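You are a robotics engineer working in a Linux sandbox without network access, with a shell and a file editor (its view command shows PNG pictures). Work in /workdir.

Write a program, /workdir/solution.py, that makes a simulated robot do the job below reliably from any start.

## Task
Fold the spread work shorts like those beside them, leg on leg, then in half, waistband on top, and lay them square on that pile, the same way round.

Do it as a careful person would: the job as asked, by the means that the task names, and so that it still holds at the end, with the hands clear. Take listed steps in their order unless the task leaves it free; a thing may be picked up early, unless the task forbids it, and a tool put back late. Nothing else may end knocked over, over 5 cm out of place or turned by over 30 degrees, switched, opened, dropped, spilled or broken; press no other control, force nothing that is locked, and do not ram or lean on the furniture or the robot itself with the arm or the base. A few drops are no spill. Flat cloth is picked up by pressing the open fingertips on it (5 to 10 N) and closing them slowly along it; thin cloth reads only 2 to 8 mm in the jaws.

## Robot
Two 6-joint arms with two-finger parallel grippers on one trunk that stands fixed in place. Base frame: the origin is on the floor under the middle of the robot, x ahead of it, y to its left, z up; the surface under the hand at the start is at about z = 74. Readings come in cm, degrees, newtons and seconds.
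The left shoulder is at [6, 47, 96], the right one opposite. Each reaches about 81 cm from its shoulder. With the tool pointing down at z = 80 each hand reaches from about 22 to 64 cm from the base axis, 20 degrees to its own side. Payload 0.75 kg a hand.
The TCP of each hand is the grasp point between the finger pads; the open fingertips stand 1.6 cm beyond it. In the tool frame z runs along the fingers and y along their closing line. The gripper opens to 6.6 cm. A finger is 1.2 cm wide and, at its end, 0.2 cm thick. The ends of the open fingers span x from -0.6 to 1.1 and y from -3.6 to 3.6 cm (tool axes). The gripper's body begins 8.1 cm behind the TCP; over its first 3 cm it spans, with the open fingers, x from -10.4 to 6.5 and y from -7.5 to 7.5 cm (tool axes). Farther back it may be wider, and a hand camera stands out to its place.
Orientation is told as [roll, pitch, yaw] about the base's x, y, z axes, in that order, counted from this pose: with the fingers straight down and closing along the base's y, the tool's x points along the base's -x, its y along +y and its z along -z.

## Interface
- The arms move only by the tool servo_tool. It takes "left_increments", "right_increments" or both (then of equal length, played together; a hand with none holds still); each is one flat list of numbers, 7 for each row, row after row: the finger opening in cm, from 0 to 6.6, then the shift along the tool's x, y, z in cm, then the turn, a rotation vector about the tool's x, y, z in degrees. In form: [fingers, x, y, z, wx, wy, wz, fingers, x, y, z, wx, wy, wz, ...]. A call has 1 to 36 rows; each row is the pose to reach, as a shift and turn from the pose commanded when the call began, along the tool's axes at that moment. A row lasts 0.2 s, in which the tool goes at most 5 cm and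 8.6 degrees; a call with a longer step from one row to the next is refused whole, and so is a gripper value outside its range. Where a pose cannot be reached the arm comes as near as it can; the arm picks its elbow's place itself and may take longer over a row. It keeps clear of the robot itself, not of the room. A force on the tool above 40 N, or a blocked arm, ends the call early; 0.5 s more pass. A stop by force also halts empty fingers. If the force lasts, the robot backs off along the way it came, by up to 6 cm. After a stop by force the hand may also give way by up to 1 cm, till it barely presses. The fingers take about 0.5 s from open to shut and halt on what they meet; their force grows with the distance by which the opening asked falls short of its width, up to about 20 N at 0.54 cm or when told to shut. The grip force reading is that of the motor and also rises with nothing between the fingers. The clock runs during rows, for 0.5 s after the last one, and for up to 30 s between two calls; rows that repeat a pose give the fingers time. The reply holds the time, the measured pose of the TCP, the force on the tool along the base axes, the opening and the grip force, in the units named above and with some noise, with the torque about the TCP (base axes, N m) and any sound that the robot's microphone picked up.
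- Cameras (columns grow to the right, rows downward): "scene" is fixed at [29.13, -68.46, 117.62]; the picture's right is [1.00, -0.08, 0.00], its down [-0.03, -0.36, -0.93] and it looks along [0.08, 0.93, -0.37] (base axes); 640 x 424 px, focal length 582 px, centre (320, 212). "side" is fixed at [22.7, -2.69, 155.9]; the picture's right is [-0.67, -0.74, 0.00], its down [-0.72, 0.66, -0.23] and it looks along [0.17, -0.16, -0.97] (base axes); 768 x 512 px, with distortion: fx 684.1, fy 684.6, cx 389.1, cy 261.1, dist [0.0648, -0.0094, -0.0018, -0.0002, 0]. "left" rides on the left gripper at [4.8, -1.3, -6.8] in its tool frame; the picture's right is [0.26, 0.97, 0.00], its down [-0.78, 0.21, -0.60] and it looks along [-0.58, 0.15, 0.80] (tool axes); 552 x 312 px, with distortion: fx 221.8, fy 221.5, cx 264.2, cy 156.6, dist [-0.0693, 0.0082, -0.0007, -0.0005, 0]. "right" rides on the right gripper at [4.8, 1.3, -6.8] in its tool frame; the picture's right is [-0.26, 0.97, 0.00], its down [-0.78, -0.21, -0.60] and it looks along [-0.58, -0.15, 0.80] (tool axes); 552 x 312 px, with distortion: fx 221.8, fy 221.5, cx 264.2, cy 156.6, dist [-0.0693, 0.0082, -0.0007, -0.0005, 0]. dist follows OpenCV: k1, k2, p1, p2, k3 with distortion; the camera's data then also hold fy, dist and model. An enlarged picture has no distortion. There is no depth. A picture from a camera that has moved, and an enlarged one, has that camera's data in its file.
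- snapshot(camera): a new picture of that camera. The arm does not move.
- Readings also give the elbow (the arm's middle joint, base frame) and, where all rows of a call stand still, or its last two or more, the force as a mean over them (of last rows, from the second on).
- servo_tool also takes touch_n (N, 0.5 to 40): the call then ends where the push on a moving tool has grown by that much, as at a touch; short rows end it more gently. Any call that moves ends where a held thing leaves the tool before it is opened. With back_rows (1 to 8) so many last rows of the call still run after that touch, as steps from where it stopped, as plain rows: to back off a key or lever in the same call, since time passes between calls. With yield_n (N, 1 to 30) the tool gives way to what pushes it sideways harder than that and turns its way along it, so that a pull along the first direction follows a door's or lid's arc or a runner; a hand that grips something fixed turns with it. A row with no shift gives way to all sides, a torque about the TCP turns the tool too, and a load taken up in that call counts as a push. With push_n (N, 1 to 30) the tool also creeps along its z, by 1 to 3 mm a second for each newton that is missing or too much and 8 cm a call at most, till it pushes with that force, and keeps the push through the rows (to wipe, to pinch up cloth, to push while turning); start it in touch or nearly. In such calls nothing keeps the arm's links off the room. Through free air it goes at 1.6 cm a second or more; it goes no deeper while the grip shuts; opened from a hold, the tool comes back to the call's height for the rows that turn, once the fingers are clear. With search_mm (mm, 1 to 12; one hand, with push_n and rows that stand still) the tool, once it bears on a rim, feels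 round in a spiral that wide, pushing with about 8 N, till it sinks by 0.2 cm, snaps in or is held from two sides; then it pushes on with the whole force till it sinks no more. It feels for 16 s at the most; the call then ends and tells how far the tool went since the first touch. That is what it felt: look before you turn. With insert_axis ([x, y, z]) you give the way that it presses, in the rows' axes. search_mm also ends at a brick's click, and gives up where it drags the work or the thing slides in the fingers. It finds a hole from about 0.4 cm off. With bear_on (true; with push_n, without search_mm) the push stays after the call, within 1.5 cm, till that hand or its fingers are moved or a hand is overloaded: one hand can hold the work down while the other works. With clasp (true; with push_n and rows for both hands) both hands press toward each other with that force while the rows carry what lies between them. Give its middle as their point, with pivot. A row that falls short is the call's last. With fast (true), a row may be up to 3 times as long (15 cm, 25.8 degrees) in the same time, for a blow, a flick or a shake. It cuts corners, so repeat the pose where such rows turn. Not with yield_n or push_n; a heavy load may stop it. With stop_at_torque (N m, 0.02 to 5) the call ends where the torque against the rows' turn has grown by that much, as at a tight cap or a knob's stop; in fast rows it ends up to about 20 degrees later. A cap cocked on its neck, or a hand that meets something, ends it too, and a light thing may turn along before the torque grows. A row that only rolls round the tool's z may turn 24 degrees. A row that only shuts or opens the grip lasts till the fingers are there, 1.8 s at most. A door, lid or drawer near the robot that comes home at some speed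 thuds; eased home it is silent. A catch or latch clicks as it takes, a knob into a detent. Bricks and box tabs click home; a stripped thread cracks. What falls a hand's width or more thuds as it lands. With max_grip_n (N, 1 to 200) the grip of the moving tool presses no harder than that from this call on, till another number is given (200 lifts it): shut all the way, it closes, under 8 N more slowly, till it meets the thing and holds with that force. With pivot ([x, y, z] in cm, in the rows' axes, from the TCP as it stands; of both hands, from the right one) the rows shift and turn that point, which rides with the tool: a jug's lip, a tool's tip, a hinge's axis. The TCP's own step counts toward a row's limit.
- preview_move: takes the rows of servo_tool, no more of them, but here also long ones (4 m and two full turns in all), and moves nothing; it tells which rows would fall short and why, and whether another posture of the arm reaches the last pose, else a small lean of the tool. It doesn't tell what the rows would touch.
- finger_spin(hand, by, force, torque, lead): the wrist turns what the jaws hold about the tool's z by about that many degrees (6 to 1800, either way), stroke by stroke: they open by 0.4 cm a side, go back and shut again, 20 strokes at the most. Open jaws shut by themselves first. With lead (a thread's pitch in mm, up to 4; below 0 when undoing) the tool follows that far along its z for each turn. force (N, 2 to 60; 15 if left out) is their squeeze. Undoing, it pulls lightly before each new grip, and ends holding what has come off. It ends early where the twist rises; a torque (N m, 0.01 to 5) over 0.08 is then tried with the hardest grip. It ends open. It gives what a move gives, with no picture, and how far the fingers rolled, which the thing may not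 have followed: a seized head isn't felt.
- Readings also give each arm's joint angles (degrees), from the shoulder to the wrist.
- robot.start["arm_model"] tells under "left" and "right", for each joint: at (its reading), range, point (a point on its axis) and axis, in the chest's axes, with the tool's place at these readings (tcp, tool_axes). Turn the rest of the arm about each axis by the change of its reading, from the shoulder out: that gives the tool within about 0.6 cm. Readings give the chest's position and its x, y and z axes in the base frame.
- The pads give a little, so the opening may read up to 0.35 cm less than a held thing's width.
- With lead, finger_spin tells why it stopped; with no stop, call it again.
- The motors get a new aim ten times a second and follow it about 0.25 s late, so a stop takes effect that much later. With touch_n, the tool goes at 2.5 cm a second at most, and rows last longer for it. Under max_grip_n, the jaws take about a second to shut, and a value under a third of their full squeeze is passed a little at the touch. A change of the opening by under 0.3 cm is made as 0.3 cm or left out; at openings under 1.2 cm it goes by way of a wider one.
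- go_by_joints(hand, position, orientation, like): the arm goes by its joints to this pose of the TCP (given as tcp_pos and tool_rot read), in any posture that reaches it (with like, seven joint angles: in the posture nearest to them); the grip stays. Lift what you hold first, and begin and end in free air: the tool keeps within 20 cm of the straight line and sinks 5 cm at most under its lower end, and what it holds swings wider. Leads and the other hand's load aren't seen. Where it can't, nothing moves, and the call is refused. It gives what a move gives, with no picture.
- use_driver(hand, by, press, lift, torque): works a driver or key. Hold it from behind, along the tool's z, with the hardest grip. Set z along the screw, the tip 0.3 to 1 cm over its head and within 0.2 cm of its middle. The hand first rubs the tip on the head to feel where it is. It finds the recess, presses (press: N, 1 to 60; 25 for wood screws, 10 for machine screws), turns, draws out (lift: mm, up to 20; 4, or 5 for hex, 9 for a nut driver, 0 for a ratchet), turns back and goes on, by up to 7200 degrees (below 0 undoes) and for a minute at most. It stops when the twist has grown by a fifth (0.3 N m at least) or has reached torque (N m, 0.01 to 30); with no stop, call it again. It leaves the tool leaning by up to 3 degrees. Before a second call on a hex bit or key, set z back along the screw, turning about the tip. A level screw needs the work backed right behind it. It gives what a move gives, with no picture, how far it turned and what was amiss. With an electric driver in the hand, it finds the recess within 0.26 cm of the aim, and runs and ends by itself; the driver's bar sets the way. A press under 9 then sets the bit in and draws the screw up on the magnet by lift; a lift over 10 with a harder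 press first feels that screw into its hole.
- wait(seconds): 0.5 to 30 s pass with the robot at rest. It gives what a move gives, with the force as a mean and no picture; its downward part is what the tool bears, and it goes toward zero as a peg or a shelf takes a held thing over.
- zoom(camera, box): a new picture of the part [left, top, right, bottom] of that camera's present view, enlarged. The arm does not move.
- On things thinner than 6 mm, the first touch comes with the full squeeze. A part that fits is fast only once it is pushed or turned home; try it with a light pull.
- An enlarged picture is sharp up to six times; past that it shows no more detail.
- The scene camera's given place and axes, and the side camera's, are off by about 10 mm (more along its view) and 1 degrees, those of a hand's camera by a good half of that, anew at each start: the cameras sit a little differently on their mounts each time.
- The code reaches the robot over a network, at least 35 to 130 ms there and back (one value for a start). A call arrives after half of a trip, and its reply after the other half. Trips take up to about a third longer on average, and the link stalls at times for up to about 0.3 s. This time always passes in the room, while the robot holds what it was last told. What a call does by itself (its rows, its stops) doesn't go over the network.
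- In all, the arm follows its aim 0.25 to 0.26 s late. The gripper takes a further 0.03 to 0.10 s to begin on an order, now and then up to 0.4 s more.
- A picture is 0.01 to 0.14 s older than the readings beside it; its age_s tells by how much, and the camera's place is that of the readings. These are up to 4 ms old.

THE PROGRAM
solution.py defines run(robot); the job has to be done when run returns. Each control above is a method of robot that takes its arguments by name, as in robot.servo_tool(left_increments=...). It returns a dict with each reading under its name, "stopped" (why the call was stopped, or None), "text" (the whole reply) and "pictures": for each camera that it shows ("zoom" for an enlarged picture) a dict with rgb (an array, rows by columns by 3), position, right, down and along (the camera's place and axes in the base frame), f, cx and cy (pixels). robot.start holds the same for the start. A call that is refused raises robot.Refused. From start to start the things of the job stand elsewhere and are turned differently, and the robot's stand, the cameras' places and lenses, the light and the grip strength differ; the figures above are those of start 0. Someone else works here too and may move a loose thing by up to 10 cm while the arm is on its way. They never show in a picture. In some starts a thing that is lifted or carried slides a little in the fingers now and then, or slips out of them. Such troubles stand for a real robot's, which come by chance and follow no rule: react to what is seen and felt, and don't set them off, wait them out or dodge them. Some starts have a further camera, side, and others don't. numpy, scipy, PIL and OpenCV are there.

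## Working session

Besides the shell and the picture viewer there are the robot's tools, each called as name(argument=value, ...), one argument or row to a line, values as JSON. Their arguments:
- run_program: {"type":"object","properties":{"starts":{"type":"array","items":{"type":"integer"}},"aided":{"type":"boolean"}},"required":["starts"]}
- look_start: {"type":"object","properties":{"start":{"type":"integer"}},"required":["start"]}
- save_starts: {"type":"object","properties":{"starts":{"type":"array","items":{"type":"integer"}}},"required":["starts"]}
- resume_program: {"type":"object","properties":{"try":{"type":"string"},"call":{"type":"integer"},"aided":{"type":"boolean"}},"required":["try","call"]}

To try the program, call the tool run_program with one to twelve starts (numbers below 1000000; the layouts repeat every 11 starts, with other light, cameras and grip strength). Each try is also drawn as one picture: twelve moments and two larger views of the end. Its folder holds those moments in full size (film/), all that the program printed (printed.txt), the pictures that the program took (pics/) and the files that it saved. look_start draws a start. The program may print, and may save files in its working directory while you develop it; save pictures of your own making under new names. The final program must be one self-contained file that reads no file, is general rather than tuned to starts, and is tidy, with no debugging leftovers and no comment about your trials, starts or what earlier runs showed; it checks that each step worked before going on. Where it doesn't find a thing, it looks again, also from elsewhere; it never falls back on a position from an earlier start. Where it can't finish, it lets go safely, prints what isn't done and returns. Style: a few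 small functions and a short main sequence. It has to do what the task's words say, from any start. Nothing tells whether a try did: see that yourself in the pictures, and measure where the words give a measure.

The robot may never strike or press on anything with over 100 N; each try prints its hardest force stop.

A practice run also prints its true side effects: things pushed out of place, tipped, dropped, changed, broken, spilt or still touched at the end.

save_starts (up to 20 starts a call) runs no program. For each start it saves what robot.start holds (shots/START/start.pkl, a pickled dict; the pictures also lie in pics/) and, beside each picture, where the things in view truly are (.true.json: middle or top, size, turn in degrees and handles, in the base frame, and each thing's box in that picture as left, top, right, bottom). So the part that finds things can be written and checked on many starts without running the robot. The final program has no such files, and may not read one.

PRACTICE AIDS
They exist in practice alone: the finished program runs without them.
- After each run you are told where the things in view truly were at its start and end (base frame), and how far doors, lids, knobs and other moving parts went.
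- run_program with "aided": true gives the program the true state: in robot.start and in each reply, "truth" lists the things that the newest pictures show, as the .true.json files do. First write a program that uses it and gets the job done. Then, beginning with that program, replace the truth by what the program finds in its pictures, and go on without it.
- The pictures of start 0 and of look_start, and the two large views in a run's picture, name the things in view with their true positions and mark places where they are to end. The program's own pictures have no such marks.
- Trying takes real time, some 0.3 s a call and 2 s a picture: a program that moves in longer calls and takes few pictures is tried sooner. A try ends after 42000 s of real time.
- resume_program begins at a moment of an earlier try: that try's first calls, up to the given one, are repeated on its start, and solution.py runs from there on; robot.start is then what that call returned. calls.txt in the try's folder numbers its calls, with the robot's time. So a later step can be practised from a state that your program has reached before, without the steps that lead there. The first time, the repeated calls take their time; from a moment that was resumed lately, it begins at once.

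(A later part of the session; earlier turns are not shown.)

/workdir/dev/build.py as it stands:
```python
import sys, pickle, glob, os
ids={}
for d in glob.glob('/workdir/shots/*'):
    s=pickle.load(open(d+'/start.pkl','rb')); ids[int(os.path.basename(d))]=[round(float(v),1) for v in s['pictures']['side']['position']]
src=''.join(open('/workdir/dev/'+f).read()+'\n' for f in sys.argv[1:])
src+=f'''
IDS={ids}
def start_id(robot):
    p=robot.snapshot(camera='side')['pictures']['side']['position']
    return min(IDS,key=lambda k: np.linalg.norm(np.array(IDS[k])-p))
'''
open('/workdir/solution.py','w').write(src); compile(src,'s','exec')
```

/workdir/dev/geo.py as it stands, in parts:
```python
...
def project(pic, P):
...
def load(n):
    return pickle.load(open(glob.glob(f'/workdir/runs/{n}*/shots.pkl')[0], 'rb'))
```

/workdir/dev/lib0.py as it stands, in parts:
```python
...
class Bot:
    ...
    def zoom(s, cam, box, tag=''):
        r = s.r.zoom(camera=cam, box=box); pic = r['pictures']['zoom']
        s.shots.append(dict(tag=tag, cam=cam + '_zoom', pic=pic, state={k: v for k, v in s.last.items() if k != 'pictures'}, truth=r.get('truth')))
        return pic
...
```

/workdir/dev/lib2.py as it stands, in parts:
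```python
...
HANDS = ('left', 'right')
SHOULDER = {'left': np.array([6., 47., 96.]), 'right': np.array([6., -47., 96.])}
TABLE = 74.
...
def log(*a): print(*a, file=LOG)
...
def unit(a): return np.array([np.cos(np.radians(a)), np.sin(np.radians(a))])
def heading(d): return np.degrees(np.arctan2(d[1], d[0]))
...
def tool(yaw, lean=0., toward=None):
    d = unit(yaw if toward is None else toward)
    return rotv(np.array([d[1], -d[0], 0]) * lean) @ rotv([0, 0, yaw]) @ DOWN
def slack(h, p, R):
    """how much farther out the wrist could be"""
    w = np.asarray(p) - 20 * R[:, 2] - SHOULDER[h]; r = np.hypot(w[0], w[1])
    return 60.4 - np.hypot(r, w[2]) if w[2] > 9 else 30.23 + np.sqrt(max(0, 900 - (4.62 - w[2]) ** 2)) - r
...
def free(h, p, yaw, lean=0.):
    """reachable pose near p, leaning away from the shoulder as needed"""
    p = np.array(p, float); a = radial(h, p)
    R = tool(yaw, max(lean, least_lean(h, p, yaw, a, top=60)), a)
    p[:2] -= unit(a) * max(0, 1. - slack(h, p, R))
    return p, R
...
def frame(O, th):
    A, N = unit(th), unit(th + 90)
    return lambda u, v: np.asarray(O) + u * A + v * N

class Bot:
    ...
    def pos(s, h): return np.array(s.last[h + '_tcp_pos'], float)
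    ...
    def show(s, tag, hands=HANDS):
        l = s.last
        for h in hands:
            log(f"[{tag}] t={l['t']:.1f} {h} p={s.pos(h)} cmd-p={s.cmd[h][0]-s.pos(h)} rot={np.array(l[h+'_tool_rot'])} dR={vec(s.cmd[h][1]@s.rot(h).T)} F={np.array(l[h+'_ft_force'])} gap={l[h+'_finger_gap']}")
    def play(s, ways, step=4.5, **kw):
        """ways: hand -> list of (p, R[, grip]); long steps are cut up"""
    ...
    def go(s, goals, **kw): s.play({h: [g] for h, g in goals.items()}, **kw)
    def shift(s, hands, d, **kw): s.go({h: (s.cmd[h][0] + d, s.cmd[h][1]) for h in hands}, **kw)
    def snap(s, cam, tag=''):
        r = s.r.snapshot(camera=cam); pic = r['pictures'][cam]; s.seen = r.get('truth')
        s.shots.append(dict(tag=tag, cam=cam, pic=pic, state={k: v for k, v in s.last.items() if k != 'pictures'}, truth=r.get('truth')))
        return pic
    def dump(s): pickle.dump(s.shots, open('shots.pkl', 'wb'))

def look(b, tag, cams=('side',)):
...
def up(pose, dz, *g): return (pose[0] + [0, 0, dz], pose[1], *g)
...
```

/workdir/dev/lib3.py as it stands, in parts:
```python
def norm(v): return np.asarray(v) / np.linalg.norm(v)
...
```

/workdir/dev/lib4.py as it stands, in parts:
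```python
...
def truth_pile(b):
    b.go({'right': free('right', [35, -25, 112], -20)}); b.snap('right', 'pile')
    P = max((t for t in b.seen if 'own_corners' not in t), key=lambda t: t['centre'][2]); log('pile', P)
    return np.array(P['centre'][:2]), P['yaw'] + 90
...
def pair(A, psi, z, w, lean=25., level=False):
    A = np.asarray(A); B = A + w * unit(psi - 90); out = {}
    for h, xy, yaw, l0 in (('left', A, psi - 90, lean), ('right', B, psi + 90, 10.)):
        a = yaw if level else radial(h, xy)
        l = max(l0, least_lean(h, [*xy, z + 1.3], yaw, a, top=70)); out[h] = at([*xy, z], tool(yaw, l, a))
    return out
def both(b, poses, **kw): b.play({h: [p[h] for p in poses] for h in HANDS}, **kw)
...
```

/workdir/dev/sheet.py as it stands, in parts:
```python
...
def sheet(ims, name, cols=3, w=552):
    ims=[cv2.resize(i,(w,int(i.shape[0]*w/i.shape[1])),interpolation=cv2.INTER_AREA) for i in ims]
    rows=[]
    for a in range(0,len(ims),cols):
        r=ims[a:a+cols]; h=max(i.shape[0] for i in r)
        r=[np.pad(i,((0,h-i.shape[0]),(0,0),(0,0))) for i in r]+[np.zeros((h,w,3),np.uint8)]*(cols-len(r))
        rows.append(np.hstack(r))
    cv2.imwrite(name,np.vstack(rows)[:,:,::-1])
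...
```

View /workdir/runs/011_start7/film.png

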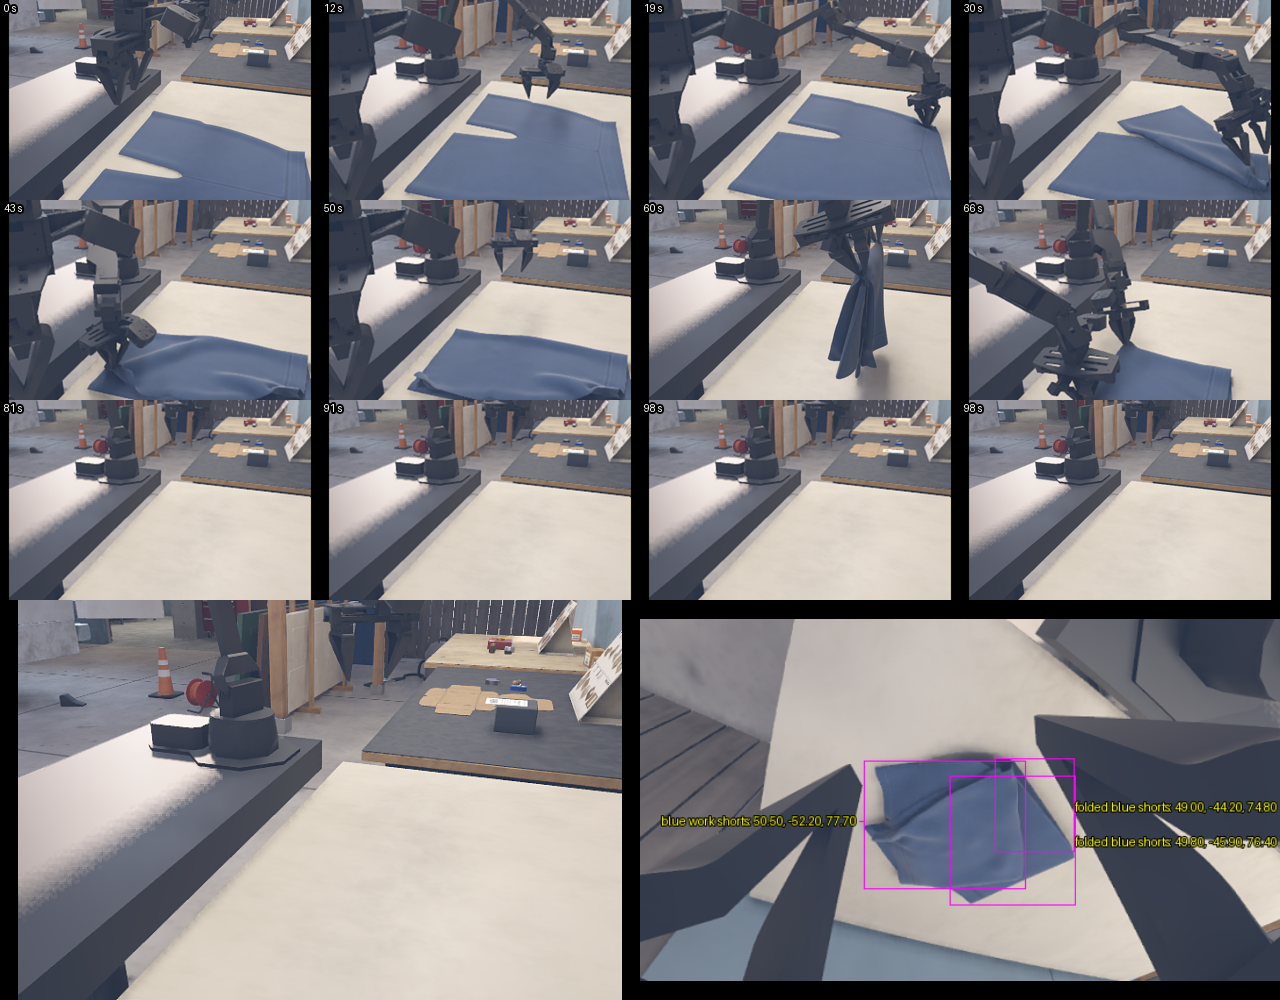

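```bash
cd /workdir
python3 - <<'E'
import sys; sys.path.insert(0,'dev')
from geo import *; from sheet import sheet
ims=[]
def crop(q,P,r=45):
    u,v=project(q['pic'],P).astype(int); im=np.pad(q['pic']['rgb'],((r,r),(r,r),(0,0)))[v:v+2*r,u:u+2*r].astype(float)
    im=np.clip((im-20)*1.7,0,255).astype(np.uint8)
    return cv2.resize(im,(300,300),interpolation=cv2.INTER_CUBIC)
for tag,k in (('first',3),('leg on leg',3),('leg on leg',0)):
  for s in (7,18,29,51,62,84):
    q=[q for q in load(f'011_start{s}') if q['tag']==tag][0]; C=[t for t in q['truth'] if 'own_corners' in t][0]['own_corners']
    ims.append(crop(q,C[k]))
sheet(ims,'view/s.png',6,300)
E
grep -A2 "^\[touched\] t=54" runs/011_start51/log.txt | cut -c1-200;  grep "^\[carried\|^\[swept" runs/011_start{7,18,84}/log.txt | cut -c1-200; grep -B2 -A1 "joint 2" runs/011_start18/log.txt | cut -c1-200 | head -12
```

```text
[touched] t=54.6 right p=[43.2 11.8 75.6] cmd-p=[-0.4 -1.6  0.8] rot=[  0.3 -45.4  88.4] dR=[-0.4 -0.2  0.2] F=[-10.  -13.4  12.2] gap=0.85
lifted {'centre': [42.5, 11.7, 90.9], 'top_z': 105.2, 'own_corners': [[37.5, 6.5, 82.4], [41.0, 5.0, 79.5], [45.2, 4.7, 77.6], [47.1, 8.4, 80.1]], 'lies_open': 0.1, 'neck': [49.0, 16.2, 75.4]}
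above {'centre': [62.5, -50.1, 93.1], 'top_z': 107.7, 'own_corners': [[55.8, -51.3, 85.5], [57.7, -55.0, 82.1], [63.9, -57.7, 79.9], [66.9, -55.2, 82.7]], 'lies_open': 0.09, 'neck': [69.0, -47.1, 77.1
runs/011_start7/log.txt:[carried] t=23.6 left p=[65.8 12.2 77.3] cmd-p=[ 0.  -0.5  1.3] rot=[  2.9 -31.1 -35.7] dR=[-0.7 -1.  -0.1] F=[-8.4  4.9  3.9] gap=0.45
runs/011_start7/log.txt:[carried] t=44.0 left p=[26.   0.8 77.7] cmd-p=[-0.2 -0.9  0.7] rot=[  1.4   1.1 -14.9] dR=[-1.6 -0.7 -0.1] F=[-3.9 11.3  2.5] gap=0.45
runs/011_start7/log.txt:[swept] t=46.6 left p=[24.4 -8.8 85.2] cmd-p=[ 0.5 -0.3  1.2] rot=[  1.4   1.  -15.2] dR=[-1.6 -0.6  0.2] F=[-5.9 15.9 -0.3] gap=6.57
runs/011_start18/log.txt:[carried] t=24.2 left p=[66.1 12.2 77.4] cmd-p=[-0.4 -0.5  1.2] rot=[-17.5 -27.4   4.7] dR=[-0.5 -0.6 -0.4] F=[0.2 1.8 4.2] gap=0.42
runs/011_start18/log.txt:[carried] t=40.2 left p=[26.5  0.9 77.8] cmd-p=[-0.4 -0.8  0.6] rot=[  1.1   0.8 -14.6] dR=[-1.3 -0.5 -0.4] F=[-3.2 11.9  1.9] gap=0.36
runs/011_start18/log.txt:[swept] t=42.9 left p=[25.3 -5.6 84. ] cmd-p=[ 0.5 -0.3  2.4] rot=[  2.4   1.7 -15.1] dR=[-2.8 -1.   0.1] F=[-0.8  0.2 -4.6] gap=6.55
runs/011_start84/log.txt:[carried] t=23.7 left p=[65.8 11.6 77.2] cmd-p=[ 0.3 -0.6  1.4] rot=[ -6.7 -32.2 -18. ] dR=[-0.9 -1.2 -0.1] F=[-15.4  11.    3.8] gap=0.57
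runs/011_start84/log.txt:[carried] t=39.6 left p=[26.2  0.3 77.7] cmd-p=[-0.1 -0.8  0.7] rot=[  1.1   0.9 -14.6] dR=[-1.3 -0.6 -0.4] F=[-3.5 12.3  1.8] gap=0.36
runs/011_start84/log.txt:[swept] t=42.2 left p=[24.9 -9.2 84.6] cmd-p=[0.  0.  0.5] rot=[  1.3   1.  -15.3] dR=[-0.9 -0.3 -0. ] F=[-4.3  9.6 -0.1] gap=6.55
packet [75.2 -3.9] -74.2886260293314 goal [ 41.7 -26.4] -19.0
UNREACHABLE right [ 63. -20.  85.] 4
NOTE ['right hand out of reach, approached as far as the arm can: row 16 (row 16: joint 2 at its end (1 is at the shoulder); short by 2.0 cm and 3.0 degrees)']
STOP None
[near] t=96.7 right p=[ 61.3 -21.7  83.8] cmd-p=[0.  0.  0.5] rot=[ -3.1 -23.7 -50.3] dR=[ 0.4 -0.9 -0. ] F=[-4.  -3.9  1.2] gap=6.6
UNREACHABLE right [ 61. -19.  84.] 6
NOTE ['right hand out of reach, approached as far as the arm can: row 1 (row 1: joint 2 at its end (1 is at the shoulder); short by 2.3 cm and 0.0 degrees)']
STOP None
[touched] t=97.5 right p=[ 61.5 -21.6  84.3] cmd-p=[0.  0.  0.5] rot=[ -2.  -23.8 -51. ] dR=[ 0.4 -0.9  0. ] F=[-5.8 -3.8  1.7] gap=6.6
UNREACHABLE right [ 62. -21.  84.] 3
NOTE ['right hand out of reach, approached as far as the arm can: row 1 (row 1: joint 2 at its end (1 is at the shoulder); short by 0.9 cm and 5.0 degrees)']
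STOP None
```

View /workdir/view/s.png

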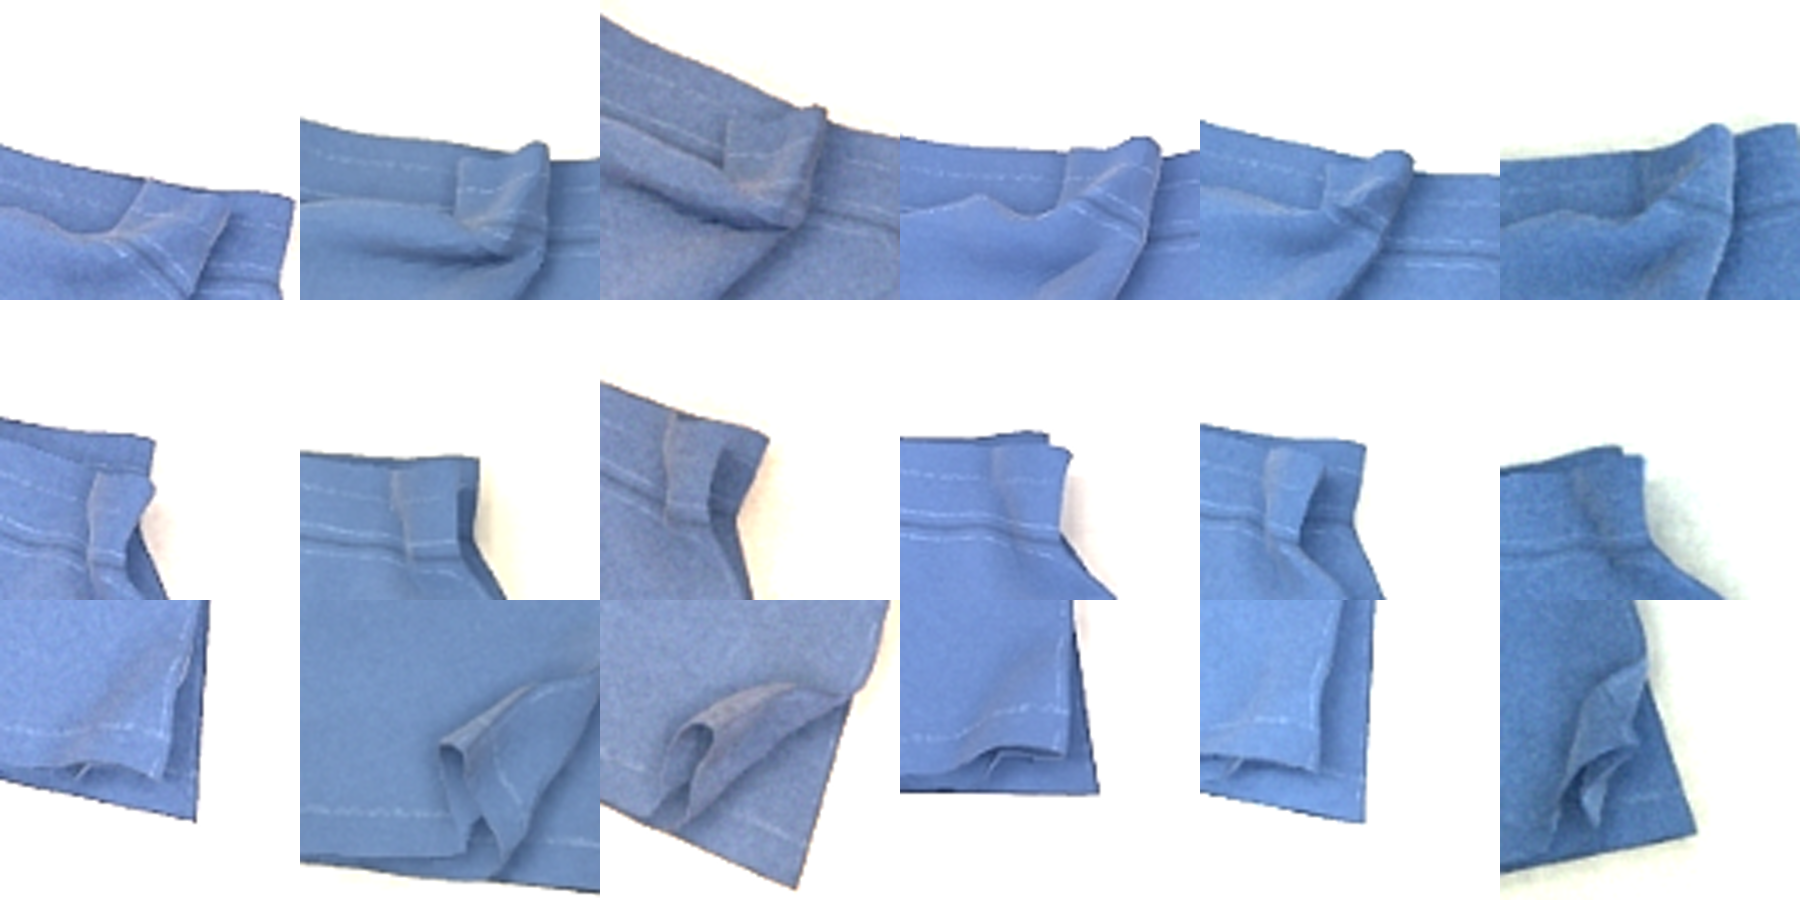

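View /workdir/runs/011_start7/film/05_50s.png

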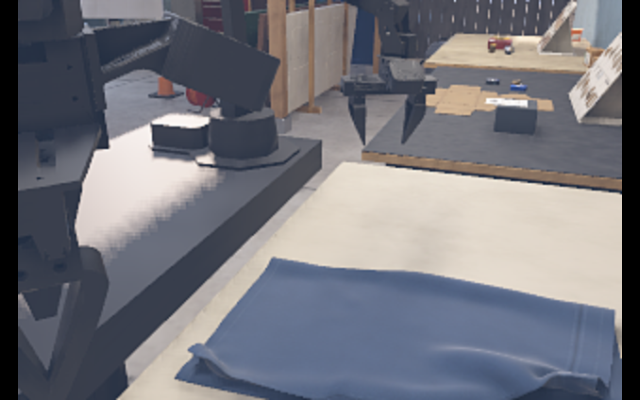

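```bash
cd /workdir && cat > dev/e8.py <<'E'
def press_close(b, T, g0, push, rows=6, **kw):
    b.play({h: [up(T[h], 5, g0), up(T[h], 3), up(T[h], 2), up(T[h], 1.3)] for h in T}); b.show('near', T)
    ways = {}
    for h in T:
        p, R = b.cmd[h]; p = p + [*(T[h][0] - b.pos(h))[:2] * .7, 0] - R[:, 2] * [1, 1, 0] / -R[2, 2] * max(0, b.pos(h)[2] - T[h][0][2])
        ways[h] = [(p, R, g0)] * 6 + [(p, R, g) for g in np.linspace(g0, 0, rows + 1)[1:]] + [(p, R, 0)] * 2
    b.play(ways, push_n=push, **kw); b.show('touched', T)
    for h in T: p, R = b.cmd[h]; b.cmd[h] = (p + R[:, 2] * (p[2] - b.pos(h)[2] + .4) / -R[2, 2], R)
def jaw(b, h, tag):
    r = b.r.zoom(camera=h, box=[184, 90, 344, 220]); b.shots.append(dict(tag=tag, cam='zoom', pic=r['pictures']['zoom'], truth=None))
def run(robot):
    b = Bot(robot)
    try: main(b)
    finally: b.dump()
def main(b):
    C = look(b, 'leg on leg')
    th = heading(C[2] - C[1]) - 14.1; F = frame(C[1] + 31.7 * unit(th + 90), th); A = F(20, -3.8); w = V.get('w', 22.5)
    b.go(pair(A, th, 88, w, level=True)); press_close(b, pair(A, th, TABLE, w, level=True), V['g0'], V['push'], V.get('rows', 6), **V.get('kw', {})); jaw(b, 'right', 'nipped')
    for dz in (2, 5): b.shift(HANDS, [0, 0, dz]); b.show('up'); jaw(b, 'right', 'up')
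    both(b, [pair(A + unit(th) * k * .8, th, 75 + 3.2 * k, w) for k in range(3, 10)]); b.show('lifted'); jaw(b, 'right', 'lifted'); look(b, 'lifted', ('side', 'scene'))
E
echo "V=dict(g0=6.6,push=10)" > dev/v.py; python3 dev/build.py lib2.py lib3.py lib4.py v.py e8.py
```

```text
(no output)
```

resume_program(
  try="011_start7",
  call=27,
  aided=true,
)

```text
start 7: the program ran to its end; ended at 63 s after 13 calls; force stops 0; side effects: work shorts is still touched; picture: runs/012_start7/film.png
truly, at the start (base frame, cm): blue work shorts middle [46.3, 7.0, 74.3], its own corners (two of the hem, then the upper outer ends) [[22.5, 38.7, 74.7], [22.5, -24.7, 74.6], [70.5, -12.8, 74.7], [70.4, 26.5, 75.1]], the middle of its top edge [70.5, 7.0, 74.2], 100% lying open
truly, at the end (base frame, cm): blue work shorts middle [50.8, 13.4, 91.3], its own corners (two of the hem, then the upper outer ends) [[45.9, -0.4, 83.1], [50.3, -2.0, 81.2], [53.0, 10.2, 75.1], [56.4, 8.7, 79.3]], the middle of its top edge [58.6, 26.1, 80.0], 11% lying open
```

```bash
cd /workdir; echo "V=dict(g0=5,push=7)" > dev/v.py; python3 dev/build.py lib2.py lib3.py lib4.py v.py e8.py
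```

```text
(no output)
```

resume_program(
  try="011_start7",
  call=27,
  aided=true,
)

```text
start 7: the program ran to its end; ended at 63 s after 13 calls; force stops 0; side effects: work shorts is still touched; picture: runs/013_start7/film.png
truly, at the start (base frame, cm): blue work shorts middle [46.3, 7.0, 74.3], its own corners (two of the hem, then the upper outer ends) [[22.5, 38.7, 74.7], [22.5, -24.7, 74.6], [70.5, -12.8, 74.7], [70.4, 26.5, 75.1]], the middle of its top edge [70.5, 7.0, 74.2], 100% lying open
truly, at the end (base frame, cm): blue work shorts middle [50.0, 12.6, 92.0], its own corners (two of the hem, then the upper outer ends) [[44.0, -0.2, 84.7], [47.0, -3.5, 83.5], [50.4, 7.2, 76.2], [54.3, 7.4, 79.7]], the middle of its top edge [56.4, 24.0, 78.1], 10% lying open
```

```bash
cd /workdir; ls runs | tail -3; for d in runs/01[23]*; do echo $d; grep "^\[t\|^\[u\|^\[l\|STOP" $d/log.txt | cut -c1-200; done
```

```text
011_start84
012_start7
013_start7
runs/012_start7
[touched] t=58.5 left p=[43.2 23.4 76.2] cmd-p=[-0.3  0.2  0.5] rot=[  0.3 -25.4 -91.1] dR=[ 0.4  0.3 -0.1] F=[-2.9  2.7 12.6] gap=0.84
[touched] t=58.5 right p=[42.6  0.8 75.8] cmd-p=[-0.3 -0.6  1.1] rot=[ -0.7 -10.6  89.2] dR=[-0.6  0.7 -0.2] F=[-6.8 -9.9 12.8] gap=0.72
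[up] t=59.4 left p=[42.8 23.6 76.7] cmd-p=[ 0.1 -0.4  1.2] rot=[ -0.9 -24.5 -90.7] dR=[-0.5 -0.8 -0. ] F=[ 8.1 -3.4 -5.6] gap=0.66
[up] t=59.4 right p=[42.3  0.4 75.8] cmd-p=[ 0.  -0.   1.6] rot=[ 0.2 -9.5 89.1] dR=[ 0.5 -0.2 -0.2] F=[5.4 6.6 0. ] gap=0.72
[up] t=60.4 left p=[42.2 23.6 81.2] cmd-p=[ 0.7 -0.4  1.6] rot=[ -1.9 -24.3 -90.7] dR=[-0.7 -1.7  0.4] F=[ 1.5 -1.9 -6.5] gap=0.66
[up] t=60.4 right p=[41.8 -0.1 79.2] cmd-p=[0.6 0.5 3.2] rot=[ 1.7 -7.9 89. ] dR=[ 2.1 -1.7 -0.4] F=[ 0.1  1.5 -5.7] gap=0.69
[lifted] t=63.2 left p=[ 49.   23.  103.5] cmd-p=[0.4 0.  1.7] rot=[ 20.3 -10.8 -93.6] dR=[-0.7 -2.   0.6] F=[-6.5  2.3 -5.3] gap=0.66
[lifted] t=63.2 right p=[ 48.7   0.  101.8] cmd-p=[ 0.3 -0.5  3.3] rot=[-20.9 -21.8  93.4] dR=[ 2.5 -2.3 -0.4] F=[8.7 9.9 0.7] gap=0.69
runs/013_start7
STOP stopped in row 11 (left hand): the held thing left the tool; the commanded pose is now the measured one
[touched] t=57.5 left p=[42.8 23.4 76.3] cmd-p=[0.  0.  0.5] rot=[ -0.3 -25.5 -91. ] dR=[-0.5 -0.8 -0. ] F=[ 1.1 -0.4  1.4] gap=0.78
[touched] t=57.5 right p=[42.6  0.4 75.8] cmd-p=[0.  0.  0.5] rot=[ -0.5 -10.2  89.1] dR=[ 0.8 -0.6  0. ] F=[4.1 3.6 2.1] gap=1.02
[up] t=58.9 left p=[42.7 23.6 77.7] cmd-p=[ 0.1 -0.6  0.2] rot=[ -0.9 -25.  -90.8] dR=[-1.  -1.4  0.1] F=[ 4.8 -2.4 -5.8] gap=0.33
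[up] t=58.9 right p=[42.4  0.2 76.6] cmd-p=[0.2 0.4 0.8] rot=[ 0.1 -9.7 89.2] dR=[ 1.3 -1.2 -0.2] F=[ 7.4  9.  -6. ] gap=0.75
[up] t=59.9 left p=[42.5 23.6 82.4] cmd-p=[ 0.4 -0.6  0.6] rot=[ -1.5 -24.9 -90.5] dR=[-1.2 -1.9  0. ] F=[-0.5  0.2 -6. ] gap=0.33
[up] t=59.9 right p=[42.3  0.2 81.2] cmd-p=[0.4 0.4 1.2] rot=[ 0.6 -9.2 89.2] dR=[ 1.8 -1.7 -0.3] F=[-0.3  0.6 -5.6] gap=0.75
[lifted] t=62.6 left p=[ 49.3  22.9 105.2] cmd-p=[0.1 0.1 0.1] rot=[ 20.8 -10.6 -93.3] dR=[-0.9 -1.5  0.2] F=[-9.7  5.  -5.1] gap=0.33
[lifted] t=62.6 right p=[ 49.   -0.1 103.8] cmd-p=[ 0.  -0.4  1.3] rot=[-21.1 -22.4  93.1] dR=[ 1.9 -2.1 -0.1] F=[10.8 13.1  1.3] gap=0.72
```

```bash
cd /workdir && python3 - <<'E'
import sys; sys.path.insert(0,'dev')
from geo import *; from sheet import sheet
ims=[np.clip(q['pic']['rgb']*1.5,0,255).astype(np.uint8) for r in ('012','013') for q in load(r) if q['cam']=='zoom']
sheet(ims,'view/s.png',4,450)
for s in (7,18,29,51,62,84):
    S=load(f'011_start{s}'); print(s,[(q['tag'],q['state']['left_gripper_force'],q['state']['right_gripper_force']) for q in S if q['tag'] in('nipped','fold nipped','lifted','laid') and q['cam']=='side'])
E
```

```text
7 [('nipped', 32.7, 0.0), ('nipped', 7.1, 0.0), ('fold nipped', 0.1, 0.3), ('lifted', 33.3, 28.5), ('laid', 33.1, 27.0)]
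18 [('nipped', 4.8, 0.1), ('nipped', 26.5, 0.1), ('fold nipped', 6.4, 5.7), ('lifted', 25.4, 26.2), ('laid', 25.6, 26.0)]
29 [('nipped', 5.4, 0.1), ('nipped', 5.9, 0.0), ('fold nipped', 33.0, 9.1), ('lifted', 29.0, 6.4), ('laid', 28.1, 6.3)]
51 [('nipped', 3.6, 0.1), ('nipped', 6.0, 0.1), ('lifted', 0.1, 15.2), ('laid', 0.1, 12.9)]
62 [('nipped', 5.6, 0.1), ('nipped', 5.0, 0.0), ('fold nipped', 22.3, 11.6), ('lifted', 19.6, 26.8), ('laid', 17.2, 26.9)]
84 [('nipped', 5.1, 0.1), ('nipped', 12.6, 0.0), ('fold nipped', 24.9, 28.8), ('lifted', 23.7, 32.6), ('laid', 22.6, 33.9)]
```

View /workdir/view/s.png

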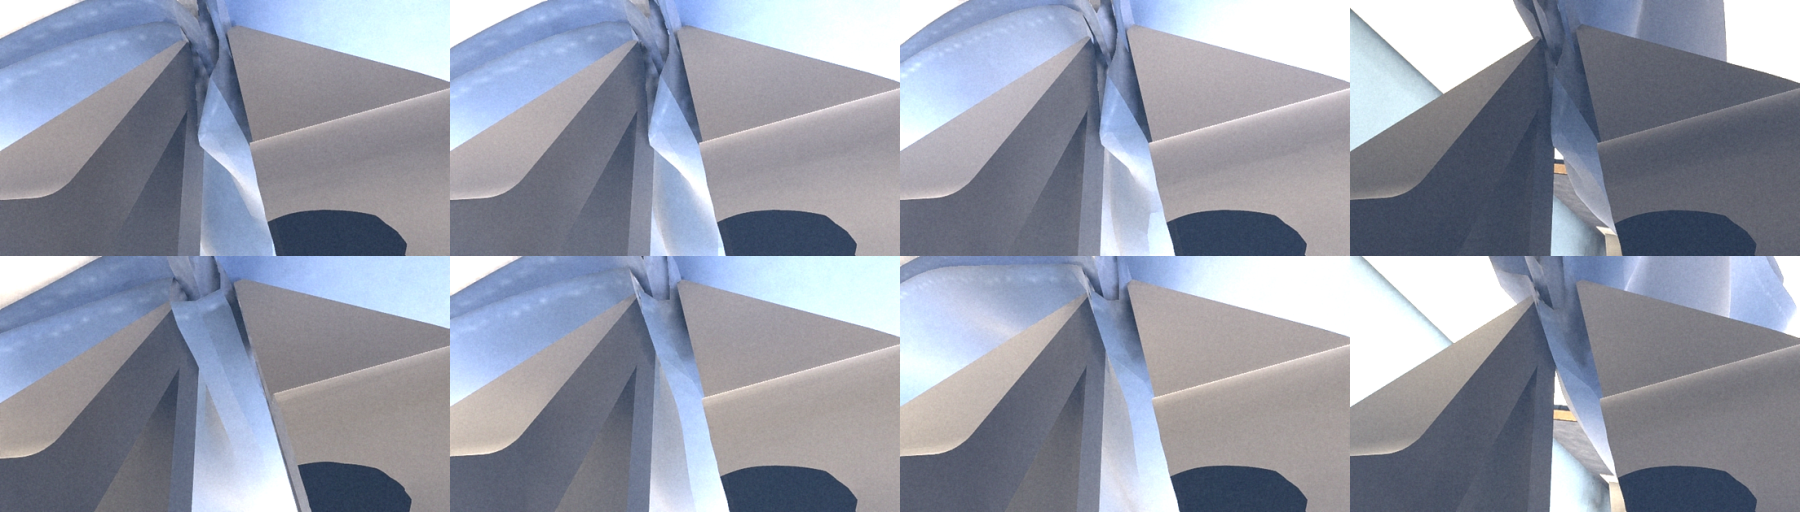

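```bash
cd /workdir
cat > dev/e9.py <<'E'
def run(robot):
    b = Bot(robot); sid = start_id(robot); log('start', sid)
    try: main(b, sid)
    finally: b.dump()
def aim(h, p, target, rng):
    d = target - p[:2]; yaw = heading(d); tilt = np.degrees(np.arctan2(np.linalg.norm(d) + 4, p[2] + 6 - 74))
    return p, tool(np.clip(yaw + rng.uniform(-25, 25), -110, 110) + (15 if h == 'right' else -15) * 0, np.clip(tilt - 37 + rng.uniform(-15, 8), -25, 45), yaw)
def main(b, sid):
    rng = np.random.default_rng(sid)
    C = np.array([t for t in b.r.start['truth'] if 'own_corners' in t][0]['own_corners'])[:, :2]; M = C.mean(0)
    for h in HANDS: b.snap(h, 'start')
    Pc, psi = truth_pile(b); G = frame(Pc, psi)
    def pick(h, target):
        while True:
            s = 1 if h == 'left' else -1
            p = np.array([rng.uniform(24, 58), rng.uniform(16, 55) * s + M[1] * .5, rng.uniform(94, 118)])
            t = target + rng.uniform(-6, 6, 2); d = t - p[:2]
            if np.linalg.norm(d) > 45 or abs(heading(d)) > 100: continue
            p, R = aim(h, p, t, rng)
            if slack(h, p, R) > 2 and np.linalg.norm((p - 20 * R[:, 2] - SHOULDER[h])[:2]) > 17: return p, R
    for k in range(14):
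        b.go({h: pick(h, M + [0, 8 if h == 'left' else -8]) for h in HANDS}); b.show('pose')
        for h in HANDS: b.snap(h, 'calib')
    b.go({'left': free('left', [40, 0, 110], -60, 25), 'right': free('right', [25, -70, 110], 45)}); b.snap('left', 'left lookout'); b.snap('right', 'pile')
    b.go({'left': free('left', [30, 40, 105], 0)})
    for xy, z, yaw, lean in (((-14, 0), 108, 0, -10), ((-5, 0), 105, 0, -25), ((-8, -16), 98, 45, -10), ((-5, 14), 100, -45, -5), ((-10, -13), 86, 45, 0), ((-10, -13), 83, 90, 0), ((-10, 12), 83, 0, 0)):
        b.go({'right': (np.array([*G(*xy), z]), tool(yaw + psi, lean))}); b.snap('right', 'pile'); b.show('pile', ['right'])
E
python3 dev/build.py lib2.py lib3.py lib4.py e9.py && python3 dev/mock.py 0 1 3 7
```

```text
0 t 49 calls 24 []
1 t 47 calls 24 []
3 t 50 calls 24 []
7 t 51 calls 24 []
```

run_program(
  starts=[0,1,2,3,4,5,6,7,8,9,10,11],
  aided=true,
)

```text
start 0: the program crashed; ended at 2 s after 5 calls; force stops 0; side effects: none; picture: runs/014_start0/film.png
truly, at the start (base frame, cm): blue work shorts middle [46.3, -8.0, 74.3], its own corners (two of the hem, then the upper outer ends) [[22.5, 23.7, 74.7], [22.5, -39.7, 74.6], [70.4, -27.9, 74.7], [70.4, 11.4, 75.1]], the middle of its top edge [70.5, -8.0, 74.2], 100% lying open
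truly, at the end (base frame, cm): blue work shorts middle [46.3, -8.0, 74.3], its own corners (two of the hem, then the upper outer ends) [[22.5, 23.7, 74.7], [22.5, -39.7, 74.6], [70.4, -27.9, 74.7], [70.4, 11.4, 75.1]], the middle of its top edge [70.5, -8.0, 74.2], 100% lying open
Traceback (most recent call last):
  File "solution.py", line 205, in run
    try: main(b, sid)
         ~~~~^^^^^^^^
  File "solution.py", line 214, in main
    Pc, psi = truth_pile(b); G = frame(Pc, psi)
              ~~~~~~~~~~^^^
  File "solution.py", line 159, in truth_pile
    P = max((t for t in b.seen if 'own_corners' not in t), key=lambda t: t['centre'][2]); log('pile', P)
ValueError: max() iterable argument is empty

start 1: the program ran to its end; ended at 55 s after 65 calls; force stops 0; side effects: none; picture: runs/014_start1/film.png
truly, at the start (base frame, cm): blue work shorts middle [51.3, 12.0, 74.3], its own corners (two of the hem, then the upper outer ends) [[27.5, 43.7, 74.7], [27.5, -19.7, 74.6], [75.4, -7.9, 74.7], [75.4, 31.4, 75.1]], the middle of its top edge [75.5, 12.0, 74.2], 100% lying open
truly, at the end (base frame, cm): blue work shorts middle [51.3, 12.0, 74.3], its own corners (two of the hem, then the upper outer ends) [[27.5, 43.7, 74.7], [27.5, -19.7, 74.6], [75.4, -7.9, 74.7], [75.4, 31.4, 75.1]], the middle of its top edge [75.5, 12.0, 74.2], 100% lying open; folded blue shorts middle [53.5, -39.5, 74.8], turned -77.0 degrees; folded blue shorts middle [55.5, -39.8, 76.4], turned -75.0 degrees

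start 2: the program ran to its end; ended at 50 s after 65 calls; force stops 0; side effects: none; picture: runs/014_start2/film.png
truly, at the start (base frame, cm): blue work shorts middle [46.3, 12.0, 74.3], its own corners (two of the hem, then the upper outer ends) [[22.5, 43.7, 74.7], [22.5, -19.7, 74.6], [70.4, -7.9, 74.7], [70.4, 31.4, 75.1]], the middle of its top edge [70.5, 12.0, 74.2], 100% lying open
truly, at the end (base frame, cm): blue work shorts middle [46.3, 12.0, 74.3], its own corners (two of the hem, then the upper outer ends) [[22.5, 43.7, 74.7], [22.5, -19.7, 74.6], [70.4, -7.9, 74.7], [70.4, 31.4, 75.1]], the middle of its top edge [70.5, 12.0, 74.2], 100% lying open; folded blue shorts middle [49.2, -42.6, 76.4], turned -105.0 degrees; folded blue shorts middle [48.1, -41.2, 74.8], turned -107.0 degrees

start 3: the program crashed; ended at 2 s after 5 calls; force stops 0; side effects: none; picture: runs/014_start3/film.png
truly, at the start (base frame, cm): blue work shorts middle [42.6, 2.1, 74.3], its own corners (two of the hem, then the upper outer ends) [[19.0, 33.9, 74.6], [18.6, -29.5, 74.6], [66.6, -17.9, 74.7], [66.8, 21.4, 75.1]], the middle of its top edge [66.8, 1.9, 74.2], 100% lying open
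truly, at the end (base frame, cm): blue work shorts middle [42.6, 2.1, 74.3], its own corners (two of the hem, then the upper outer ends) [[19.0, 33.9, 74.6], [18.6, -29.5, 74.6], [66.6, -17.9, 74.7], [66.8, 21.4, 75.1]], the middle of its top edge [66.8, 1.9, 74.2], 100% lying open
Traceback (most recent call last):
  File "solution.py", line 205, in run
    try: main(b, sid)
         ~~~~^^^^^^^^
  File "solution.py", line 214, in main
    Pc, psi = truth_pile(b); G = frame(Pc, psi)
              ~~~~~~~~~~^^^
  File "solution.py", line 159, in truth_pile
    P = max((t for t in b.seen if 'own_corners' not in t), key=lambda t: t['centre'][2]); log('pile', P)
ValueError: max() iterable argument is empty

start 4: the program ran to its end; ended at 52 s after 65 calls; force stops 0; side effects: none; picture: runs/014_start4/film.png
truly, at the start (base frame, cm): blue work shorts middle [51.3, 12.0, 74.3], its own corners (two of the hem, then the upper outer ends) [[27.5, 43.7, 74.7], [27.5, -19.7, 74.6], [75.5, -7.8, 74.7], [75.4, 31.5, 75.1]], the middle of its top edge [75.5, 12.0, 74.2], 100% lying open
truly, at the end (base frame, cm): blue work shorts middle [51.3, 12.0, 74.3], its own corners (two of the hem, then the upper outer ends) [[27.5, 43.7, 74.7], [27.5, -19.7, 74.6], [75.5, -7.8, 74.7], [75.4, 31.5, 75.1]], the middle of its top edge [75.5, 12.0, 74.2], 100% lying open; folded blue shorts middle [50.0, -43.6, 74.8], turned -92.0 degrees; folded blue shorts middle [52.0, -43.3, 76.4], turned -89.0 degrees

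start 5: the program crashed; ended at 2 s after 5 calls; force stops 0; side effects: none; picture: runs/014_start5/film.png
truly, at the start (base frame, cm): blue work shorts middle [46.3, 7.0, 74.3], its own corners (two of the hem, then the upper outer ends) [[22.5, 38.7, 74.7], [22.5, -24.7, 74.6], [70.5, -12.8, 74.7], [70.4, 26.5, 75.1]], the middle of its top edge [70.5, 7.0, 74.2], 100% lying open
truly, at the end (base frame, cm): blue work shorts middle [46.3, 7.0, 74.3], its own corners (two of the hem, then the upper outer ends) [[22.5, 38.7, 74.7], [22.5, -24.7, 74.6], [70.5, -12.8, 74.7], [70.4, 26.5, 75.1]], the middle of its top edge [70.5, 7.0, 74.2], 100% lying open
Traceback (most recent call last):
  File "solution.py", line 205, in run
    try: main(b, sid)
         ~~~~^^^^^^^^
  File "solution.py", line 214, in main
    Pc, psi = truth_pile(b); G = frame(Pc, psi)
              ~~~~~~~~~~^^^
  File "solution.py", line 159, in truth_pile
    P = max((t for t in b.seen if 'own_corners' not in t), key=lambda t: t['centre'][2]); log('pile', P)
ValueError: max() iterable argument is empty

start 6: the program ran to its end; ended at 50 s after 65 calls; force stops 0; side effects: none; picture: runs/014_start6/film.png
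truly, at the start (base frame, cm): blue work shorts middle [43.1, 7.4, 74.3], its own corners (two of the hem, then the upper outer ends) [[19.8, 39.4, 74.7], [18.9, -24.0, 74.6], [67.0, -12.8, 74.7], [67.5, 26.5, 75.1]], the middle of its top edge [67.3, 7.0, 74.2], 100% lying open
truly, at the end (base frame, cm): blue work shorts middle [43.1, 7.4, 74.3], its own corners (two of the hem, then the upper outer ends) [[19.8, 39.4, 74.7], [18.9, -24.0, 74.6], [67.0, -12.8, 74.7], [67.5, 26.5, 75.1]], the middle of its top edge [67.3, 7.0, 74.2], 100% lying open; folded blue shorts middle [41.3, -52.9, 76.4], turned -86.0 degrees; folded blue shorts middle [39.4, -52.9, 74.8], turned -88.0 degrees

start 7: the program ran to its end; ended at 55 s after 65 calls; force stops 0; side effects: none; picture: runs/014_start7/film.png
truly, at the start (base frame, cm): blue work shorts middle [46.3, 7.0, 74.3], its own corners (two of the hem, then the upper outer ends) [[22.5, 38.7, 74.7], [22.5, -24.7, 74.6], [70.5, -12.8, 74.7], [70.4, 26.5, 75.1]], the middle of its top edge [70.5, 7.0, 74.2], 100% lying open
truly, at the end (base frame, cm): blue work shorts middle [46.3, 7.0, 74.3], its own corners (two of the hem, then the upper outer ends) [[22.5, 38.7, 74.7], [22.5, -24.7, 74.6], [70.5, -12.8, 74.7], [70.4, 26.5, 75.1]], the middle of its top edge [70.5, 7.0, 74.2], 100% lying open; folded blue shorts middle [49.8, -45.9, 76.4], turned -109.0 degrees; folded blue shorts middle [49.0, -44.2, 74.8], turned -112.0 degrees

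start 8: the program crashed; ended at 2 s after 5 calls; force stops 0; side effects: none; picture: runs/014_start8/film.png
truly, at the start (base frame, cm): blue work shorts middle [46.3, -8.0, 74.3], its own corners (two of the hem, then the upper outer ends) [[22.5, 23.7, 74.7], [22.5, -39.7, 74.6], [70.4, -27.9, 74.7], [70.4, 11.4, 75.1]], the middle of its top edge [70.5, -8.0, 74.2], 100% lying open; folded blue shorts middle [43.8, -64.2, 76.4], turned -89.0 degrees; folded blue shorts middle [41.8, -64.4, 74.8], turned -92.0 degrees
truly, at the end (base frame, cm): blue work shorts middle [46.3, -8.0, 74.3], its own corners (two of the hem, then the upper outer ends) [[22.5, 23.7, 74.7], [22.5, -39.7, 74.6], [70.4, -27.9, 74.7], [70.4, 11.4, 75.1]], the middle of its top edge [70.5, -8.0, 74.2], 100% lying open
Traceback (most recent call last):
  File "solution.py", line 205, in run
    try: main(b, sid)
         ~~~~^^^^^^^^
  File "solution.py", line 214, in main
    Pc, psi = truth_pile(b); G = frame(Pc, psi)
              ~~~~~~~~~~^^^
  File "solution.py", line 159, in truth_pile
    P = max((t for t in b.seen if 'own_corners' not in t), key=lambda t: t['centre'][2]); log('pile', P)
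ValueError: max() iterable argument is empty

start 9: the program ran to its end; ended at 52 s after 65 calls; force stops 0; side effects: none; picture: runs/014_start9/film.png
truly, at the start (base frame, cm): blue work shorts middle [46.3, 7.0, 74.3], its own corners (two of the hem, then the upper outer ends) [[22.5, 38.7, 74.7], [22.5, -24.7, 74.6], [70.5, -12.8, 74.7], [70.4, 26.5, 75.1]], the middle of its top edge [70.5, 7.0, 74.2], 100% lying open
truly, at the end (base frame, cm): blue work shorts middle [46.3, 7.0, 74.3], its own corners (two of the hem, then the upper outer ends) [[22.5, 38.7, 74.7], [22.5, -24.7, 74.6], [70.5, -12.8, 74.7], [70.4, 26.5, 75.1]], the middle of its top edge [70.5, 7.0, 74.2], 100% lying open; folded blue shorts middle [43.6, -47.4, 76.4], turned -97.0 degrees; folded blue shorts middle [41.8, -46.6, 74.8], turned -100.0 degrees

start 10: the program ran to its end; ended at 54 s after 65 calls; force stops 0; side effects: none; picture: runs/014_start10/film.png
truly, at the start (base frame, cm): blue work shorts middle [46.3, 7.0, 74.3], its own corners (two of the hem, then the upper outer ends) [[22.5, 38.7, 74.7], [22.5, -24.7, 74.6], [70.5, -12.8, 74.7], [70.4, 26.5, 75.1]], the middle of its top edge [70.5, 7.0, 74.2], 100% lying open
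truly, at the end (base frame, cm): blue work shorts middle [46.3, 7.0, 74.3], its own corners (two of the hem, then the upper outer ends) [[22.5, 38.7, 74.7], [22.5, -24.7, 74.6], [70.5, -12.8, 74.7], [70.4, 26.5, 75.1]], the middle of its top edge [70.5, 7.0, 74.2], 100% lying open; folded blue shorts middle [40.9, -44.2, 76.4], turned -99.0 degrees; folded blue shorts middle [39.3, -43.2, 74.8], turned -101.0 degrees

start 11: the program crashed; ended at 2 s after 5 calls; force stops 0; side effects: none; picture: runs/014_start11/film.png
truly, at the start (base frame, cm): blue work shorts middle [46.3, -8.0, 74.3], its own corners (two of the hem, then the upper outer ends) [[22.5, 23.7, 74.7], [22.5, -39.7, 74.6], [70.4, -27.9, 74.7], [70.4, 11.4, 75.1]], the middle of its top edge [70.5, -8.0, 74.2], 100% lying open
truly, at the end (base frame, cm): blue work shorts middle [46.3, -8.0, 74.3], its own corners (two of the hem, then the upper outer ends) [[22.5, 23.7, 74.7], [22.5, -39.7, 74.6], [70.4, -27.9, 74.7], [70.4, 11.4, 75.1]], the middle of its top edge [70.5, -8.0, 74.2], 100% lying open
Traceback (most recent call last):
  File "solution.py", line 205, in run
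    try: main(b, sid)
         ~~~~^^^^^^^^
  File "solution.py", line 214, in main
    Pc, psi = truth_pile(b); G = frame(Pc, psi)
              ~~~~~~~~~~^^^
  File "solution.py", line 159, in truth_pile
    P = max((t for t in b.seen if 'own_corners' not in t), key=lambda t: t['centre'][2]); log('pile', P)
ValueError: max() iterable argument is empty
```

```bash
cd /workdir; grep -c STOP runs/014*/log.txt; grep -h "^pile" runs/014*/log.txt | cut -c1-150;  grep -h "NOTE" runs/014*/log.txt | grep -v "\[''\]" | cut -c1-220 | head -20
```

```text
runs/014_start0/log.txt:0
runs/014_start1/log.txt:2
runs/014_start10/log.txt:0
runs/014_start11/log.txt:0
runs/014_start2/log.txt:0
runs/014_start3/log.txt:0
runs/014_start4/log.txt:1
runs/014_start5/log.txt:0
runs/014_start6/log.txt:1
runs/014_start7/log.txt:0
runs/014_start8/log.txt:0
runs/014_start9/log.txt:1
pile {'name': 'folded blue shorts', 'centre': [55.5, -39.8, 76.4], 'size': [31.7, 27.8, 1.6], 'yaw': -75.0, 'tilt': 0, 'foot_top_z': [75.6, 77.2]}
pile {'name': 'folded blue shorts', 'centre': [40.9, -44.2, 76.4], 'size': [31.7, 27.8, 1.6], 'yaw': -99.0, 'tilt': 0, 'foot_top_z': [75.6, 77.2]}
pile {'name': 'folded blue shorts', 'centre': [49.2, -42.6, 76.4], 'size': [31.7, 27.8, 1.6], 'yaw': -105.0, 'tilt': 0, 'foot_top_z': [75.6, 77.2]}
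pile {'name': 'folded blue shorts', 'centre': [52.0, -43.3, 76.4], 'size': [31.7, 27.8, 1.6], 'yaw': -89.0, 'tilt': 0, 'foot_top_z': [75.6, 77.2]}
pile {'name': 'folded blue shorts', 'centre': [41.3, -52.9, 76.4], 'size': [31.7, 27.8, 1.6], 'yaw': -86.0, 'tilt': 0, 'foot_top_z': [75.6, 77.2]}
pile {'name': 'folded blue shorts', 'centre': [49.8, -45.9, 76.4], 'size': [31.7, 27.8, 1.6], 'yaw': -109.0, 'tilt': 0, 'foot_top_z': [75.6, 77.2]}
pile {'name': 'folded blue shorts', 'centre': [43.6, -47.4, 76.4], 'size': [31.7, 27.8, 1.6], 'yaw': -97.0, 'tilt': 0, 'foot_top_z': [75.6, 77.2]}
NOTE ['left hand out of reach, approached as far as the arm can: row 8 (row 8: joint 5 at its end (1 is at the shoulder); short by 1.6 cm and 8.0 degrees)']
NOTE ['right hand out of reach, approached as far as the arm can: row 3 (row 3: joint 5 at its end (1 is at the shoulder); short by 1.2 cm and 2.0 degrees)']
NOTE ['right hand out of reach, approached as far as the arm can: row 6 (row 6: joint 5 at its end (1 is at the shoulder); short by 1.8 cm and 2.0 degrees)']
NOTE ['left hand out of reach, approached as far as the arm can: row 6 (row 6: joint 5 at its end (1 is at the shoulder); short by 0.5 cm and 1.0 degrees)']
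NOTE ['left hand out of reach, approached as far as the arm can: row 4 (row 4: joint 5 at its end (1 is at the shoulder); short by 1.9 cm and 4.0 degrees)']
```

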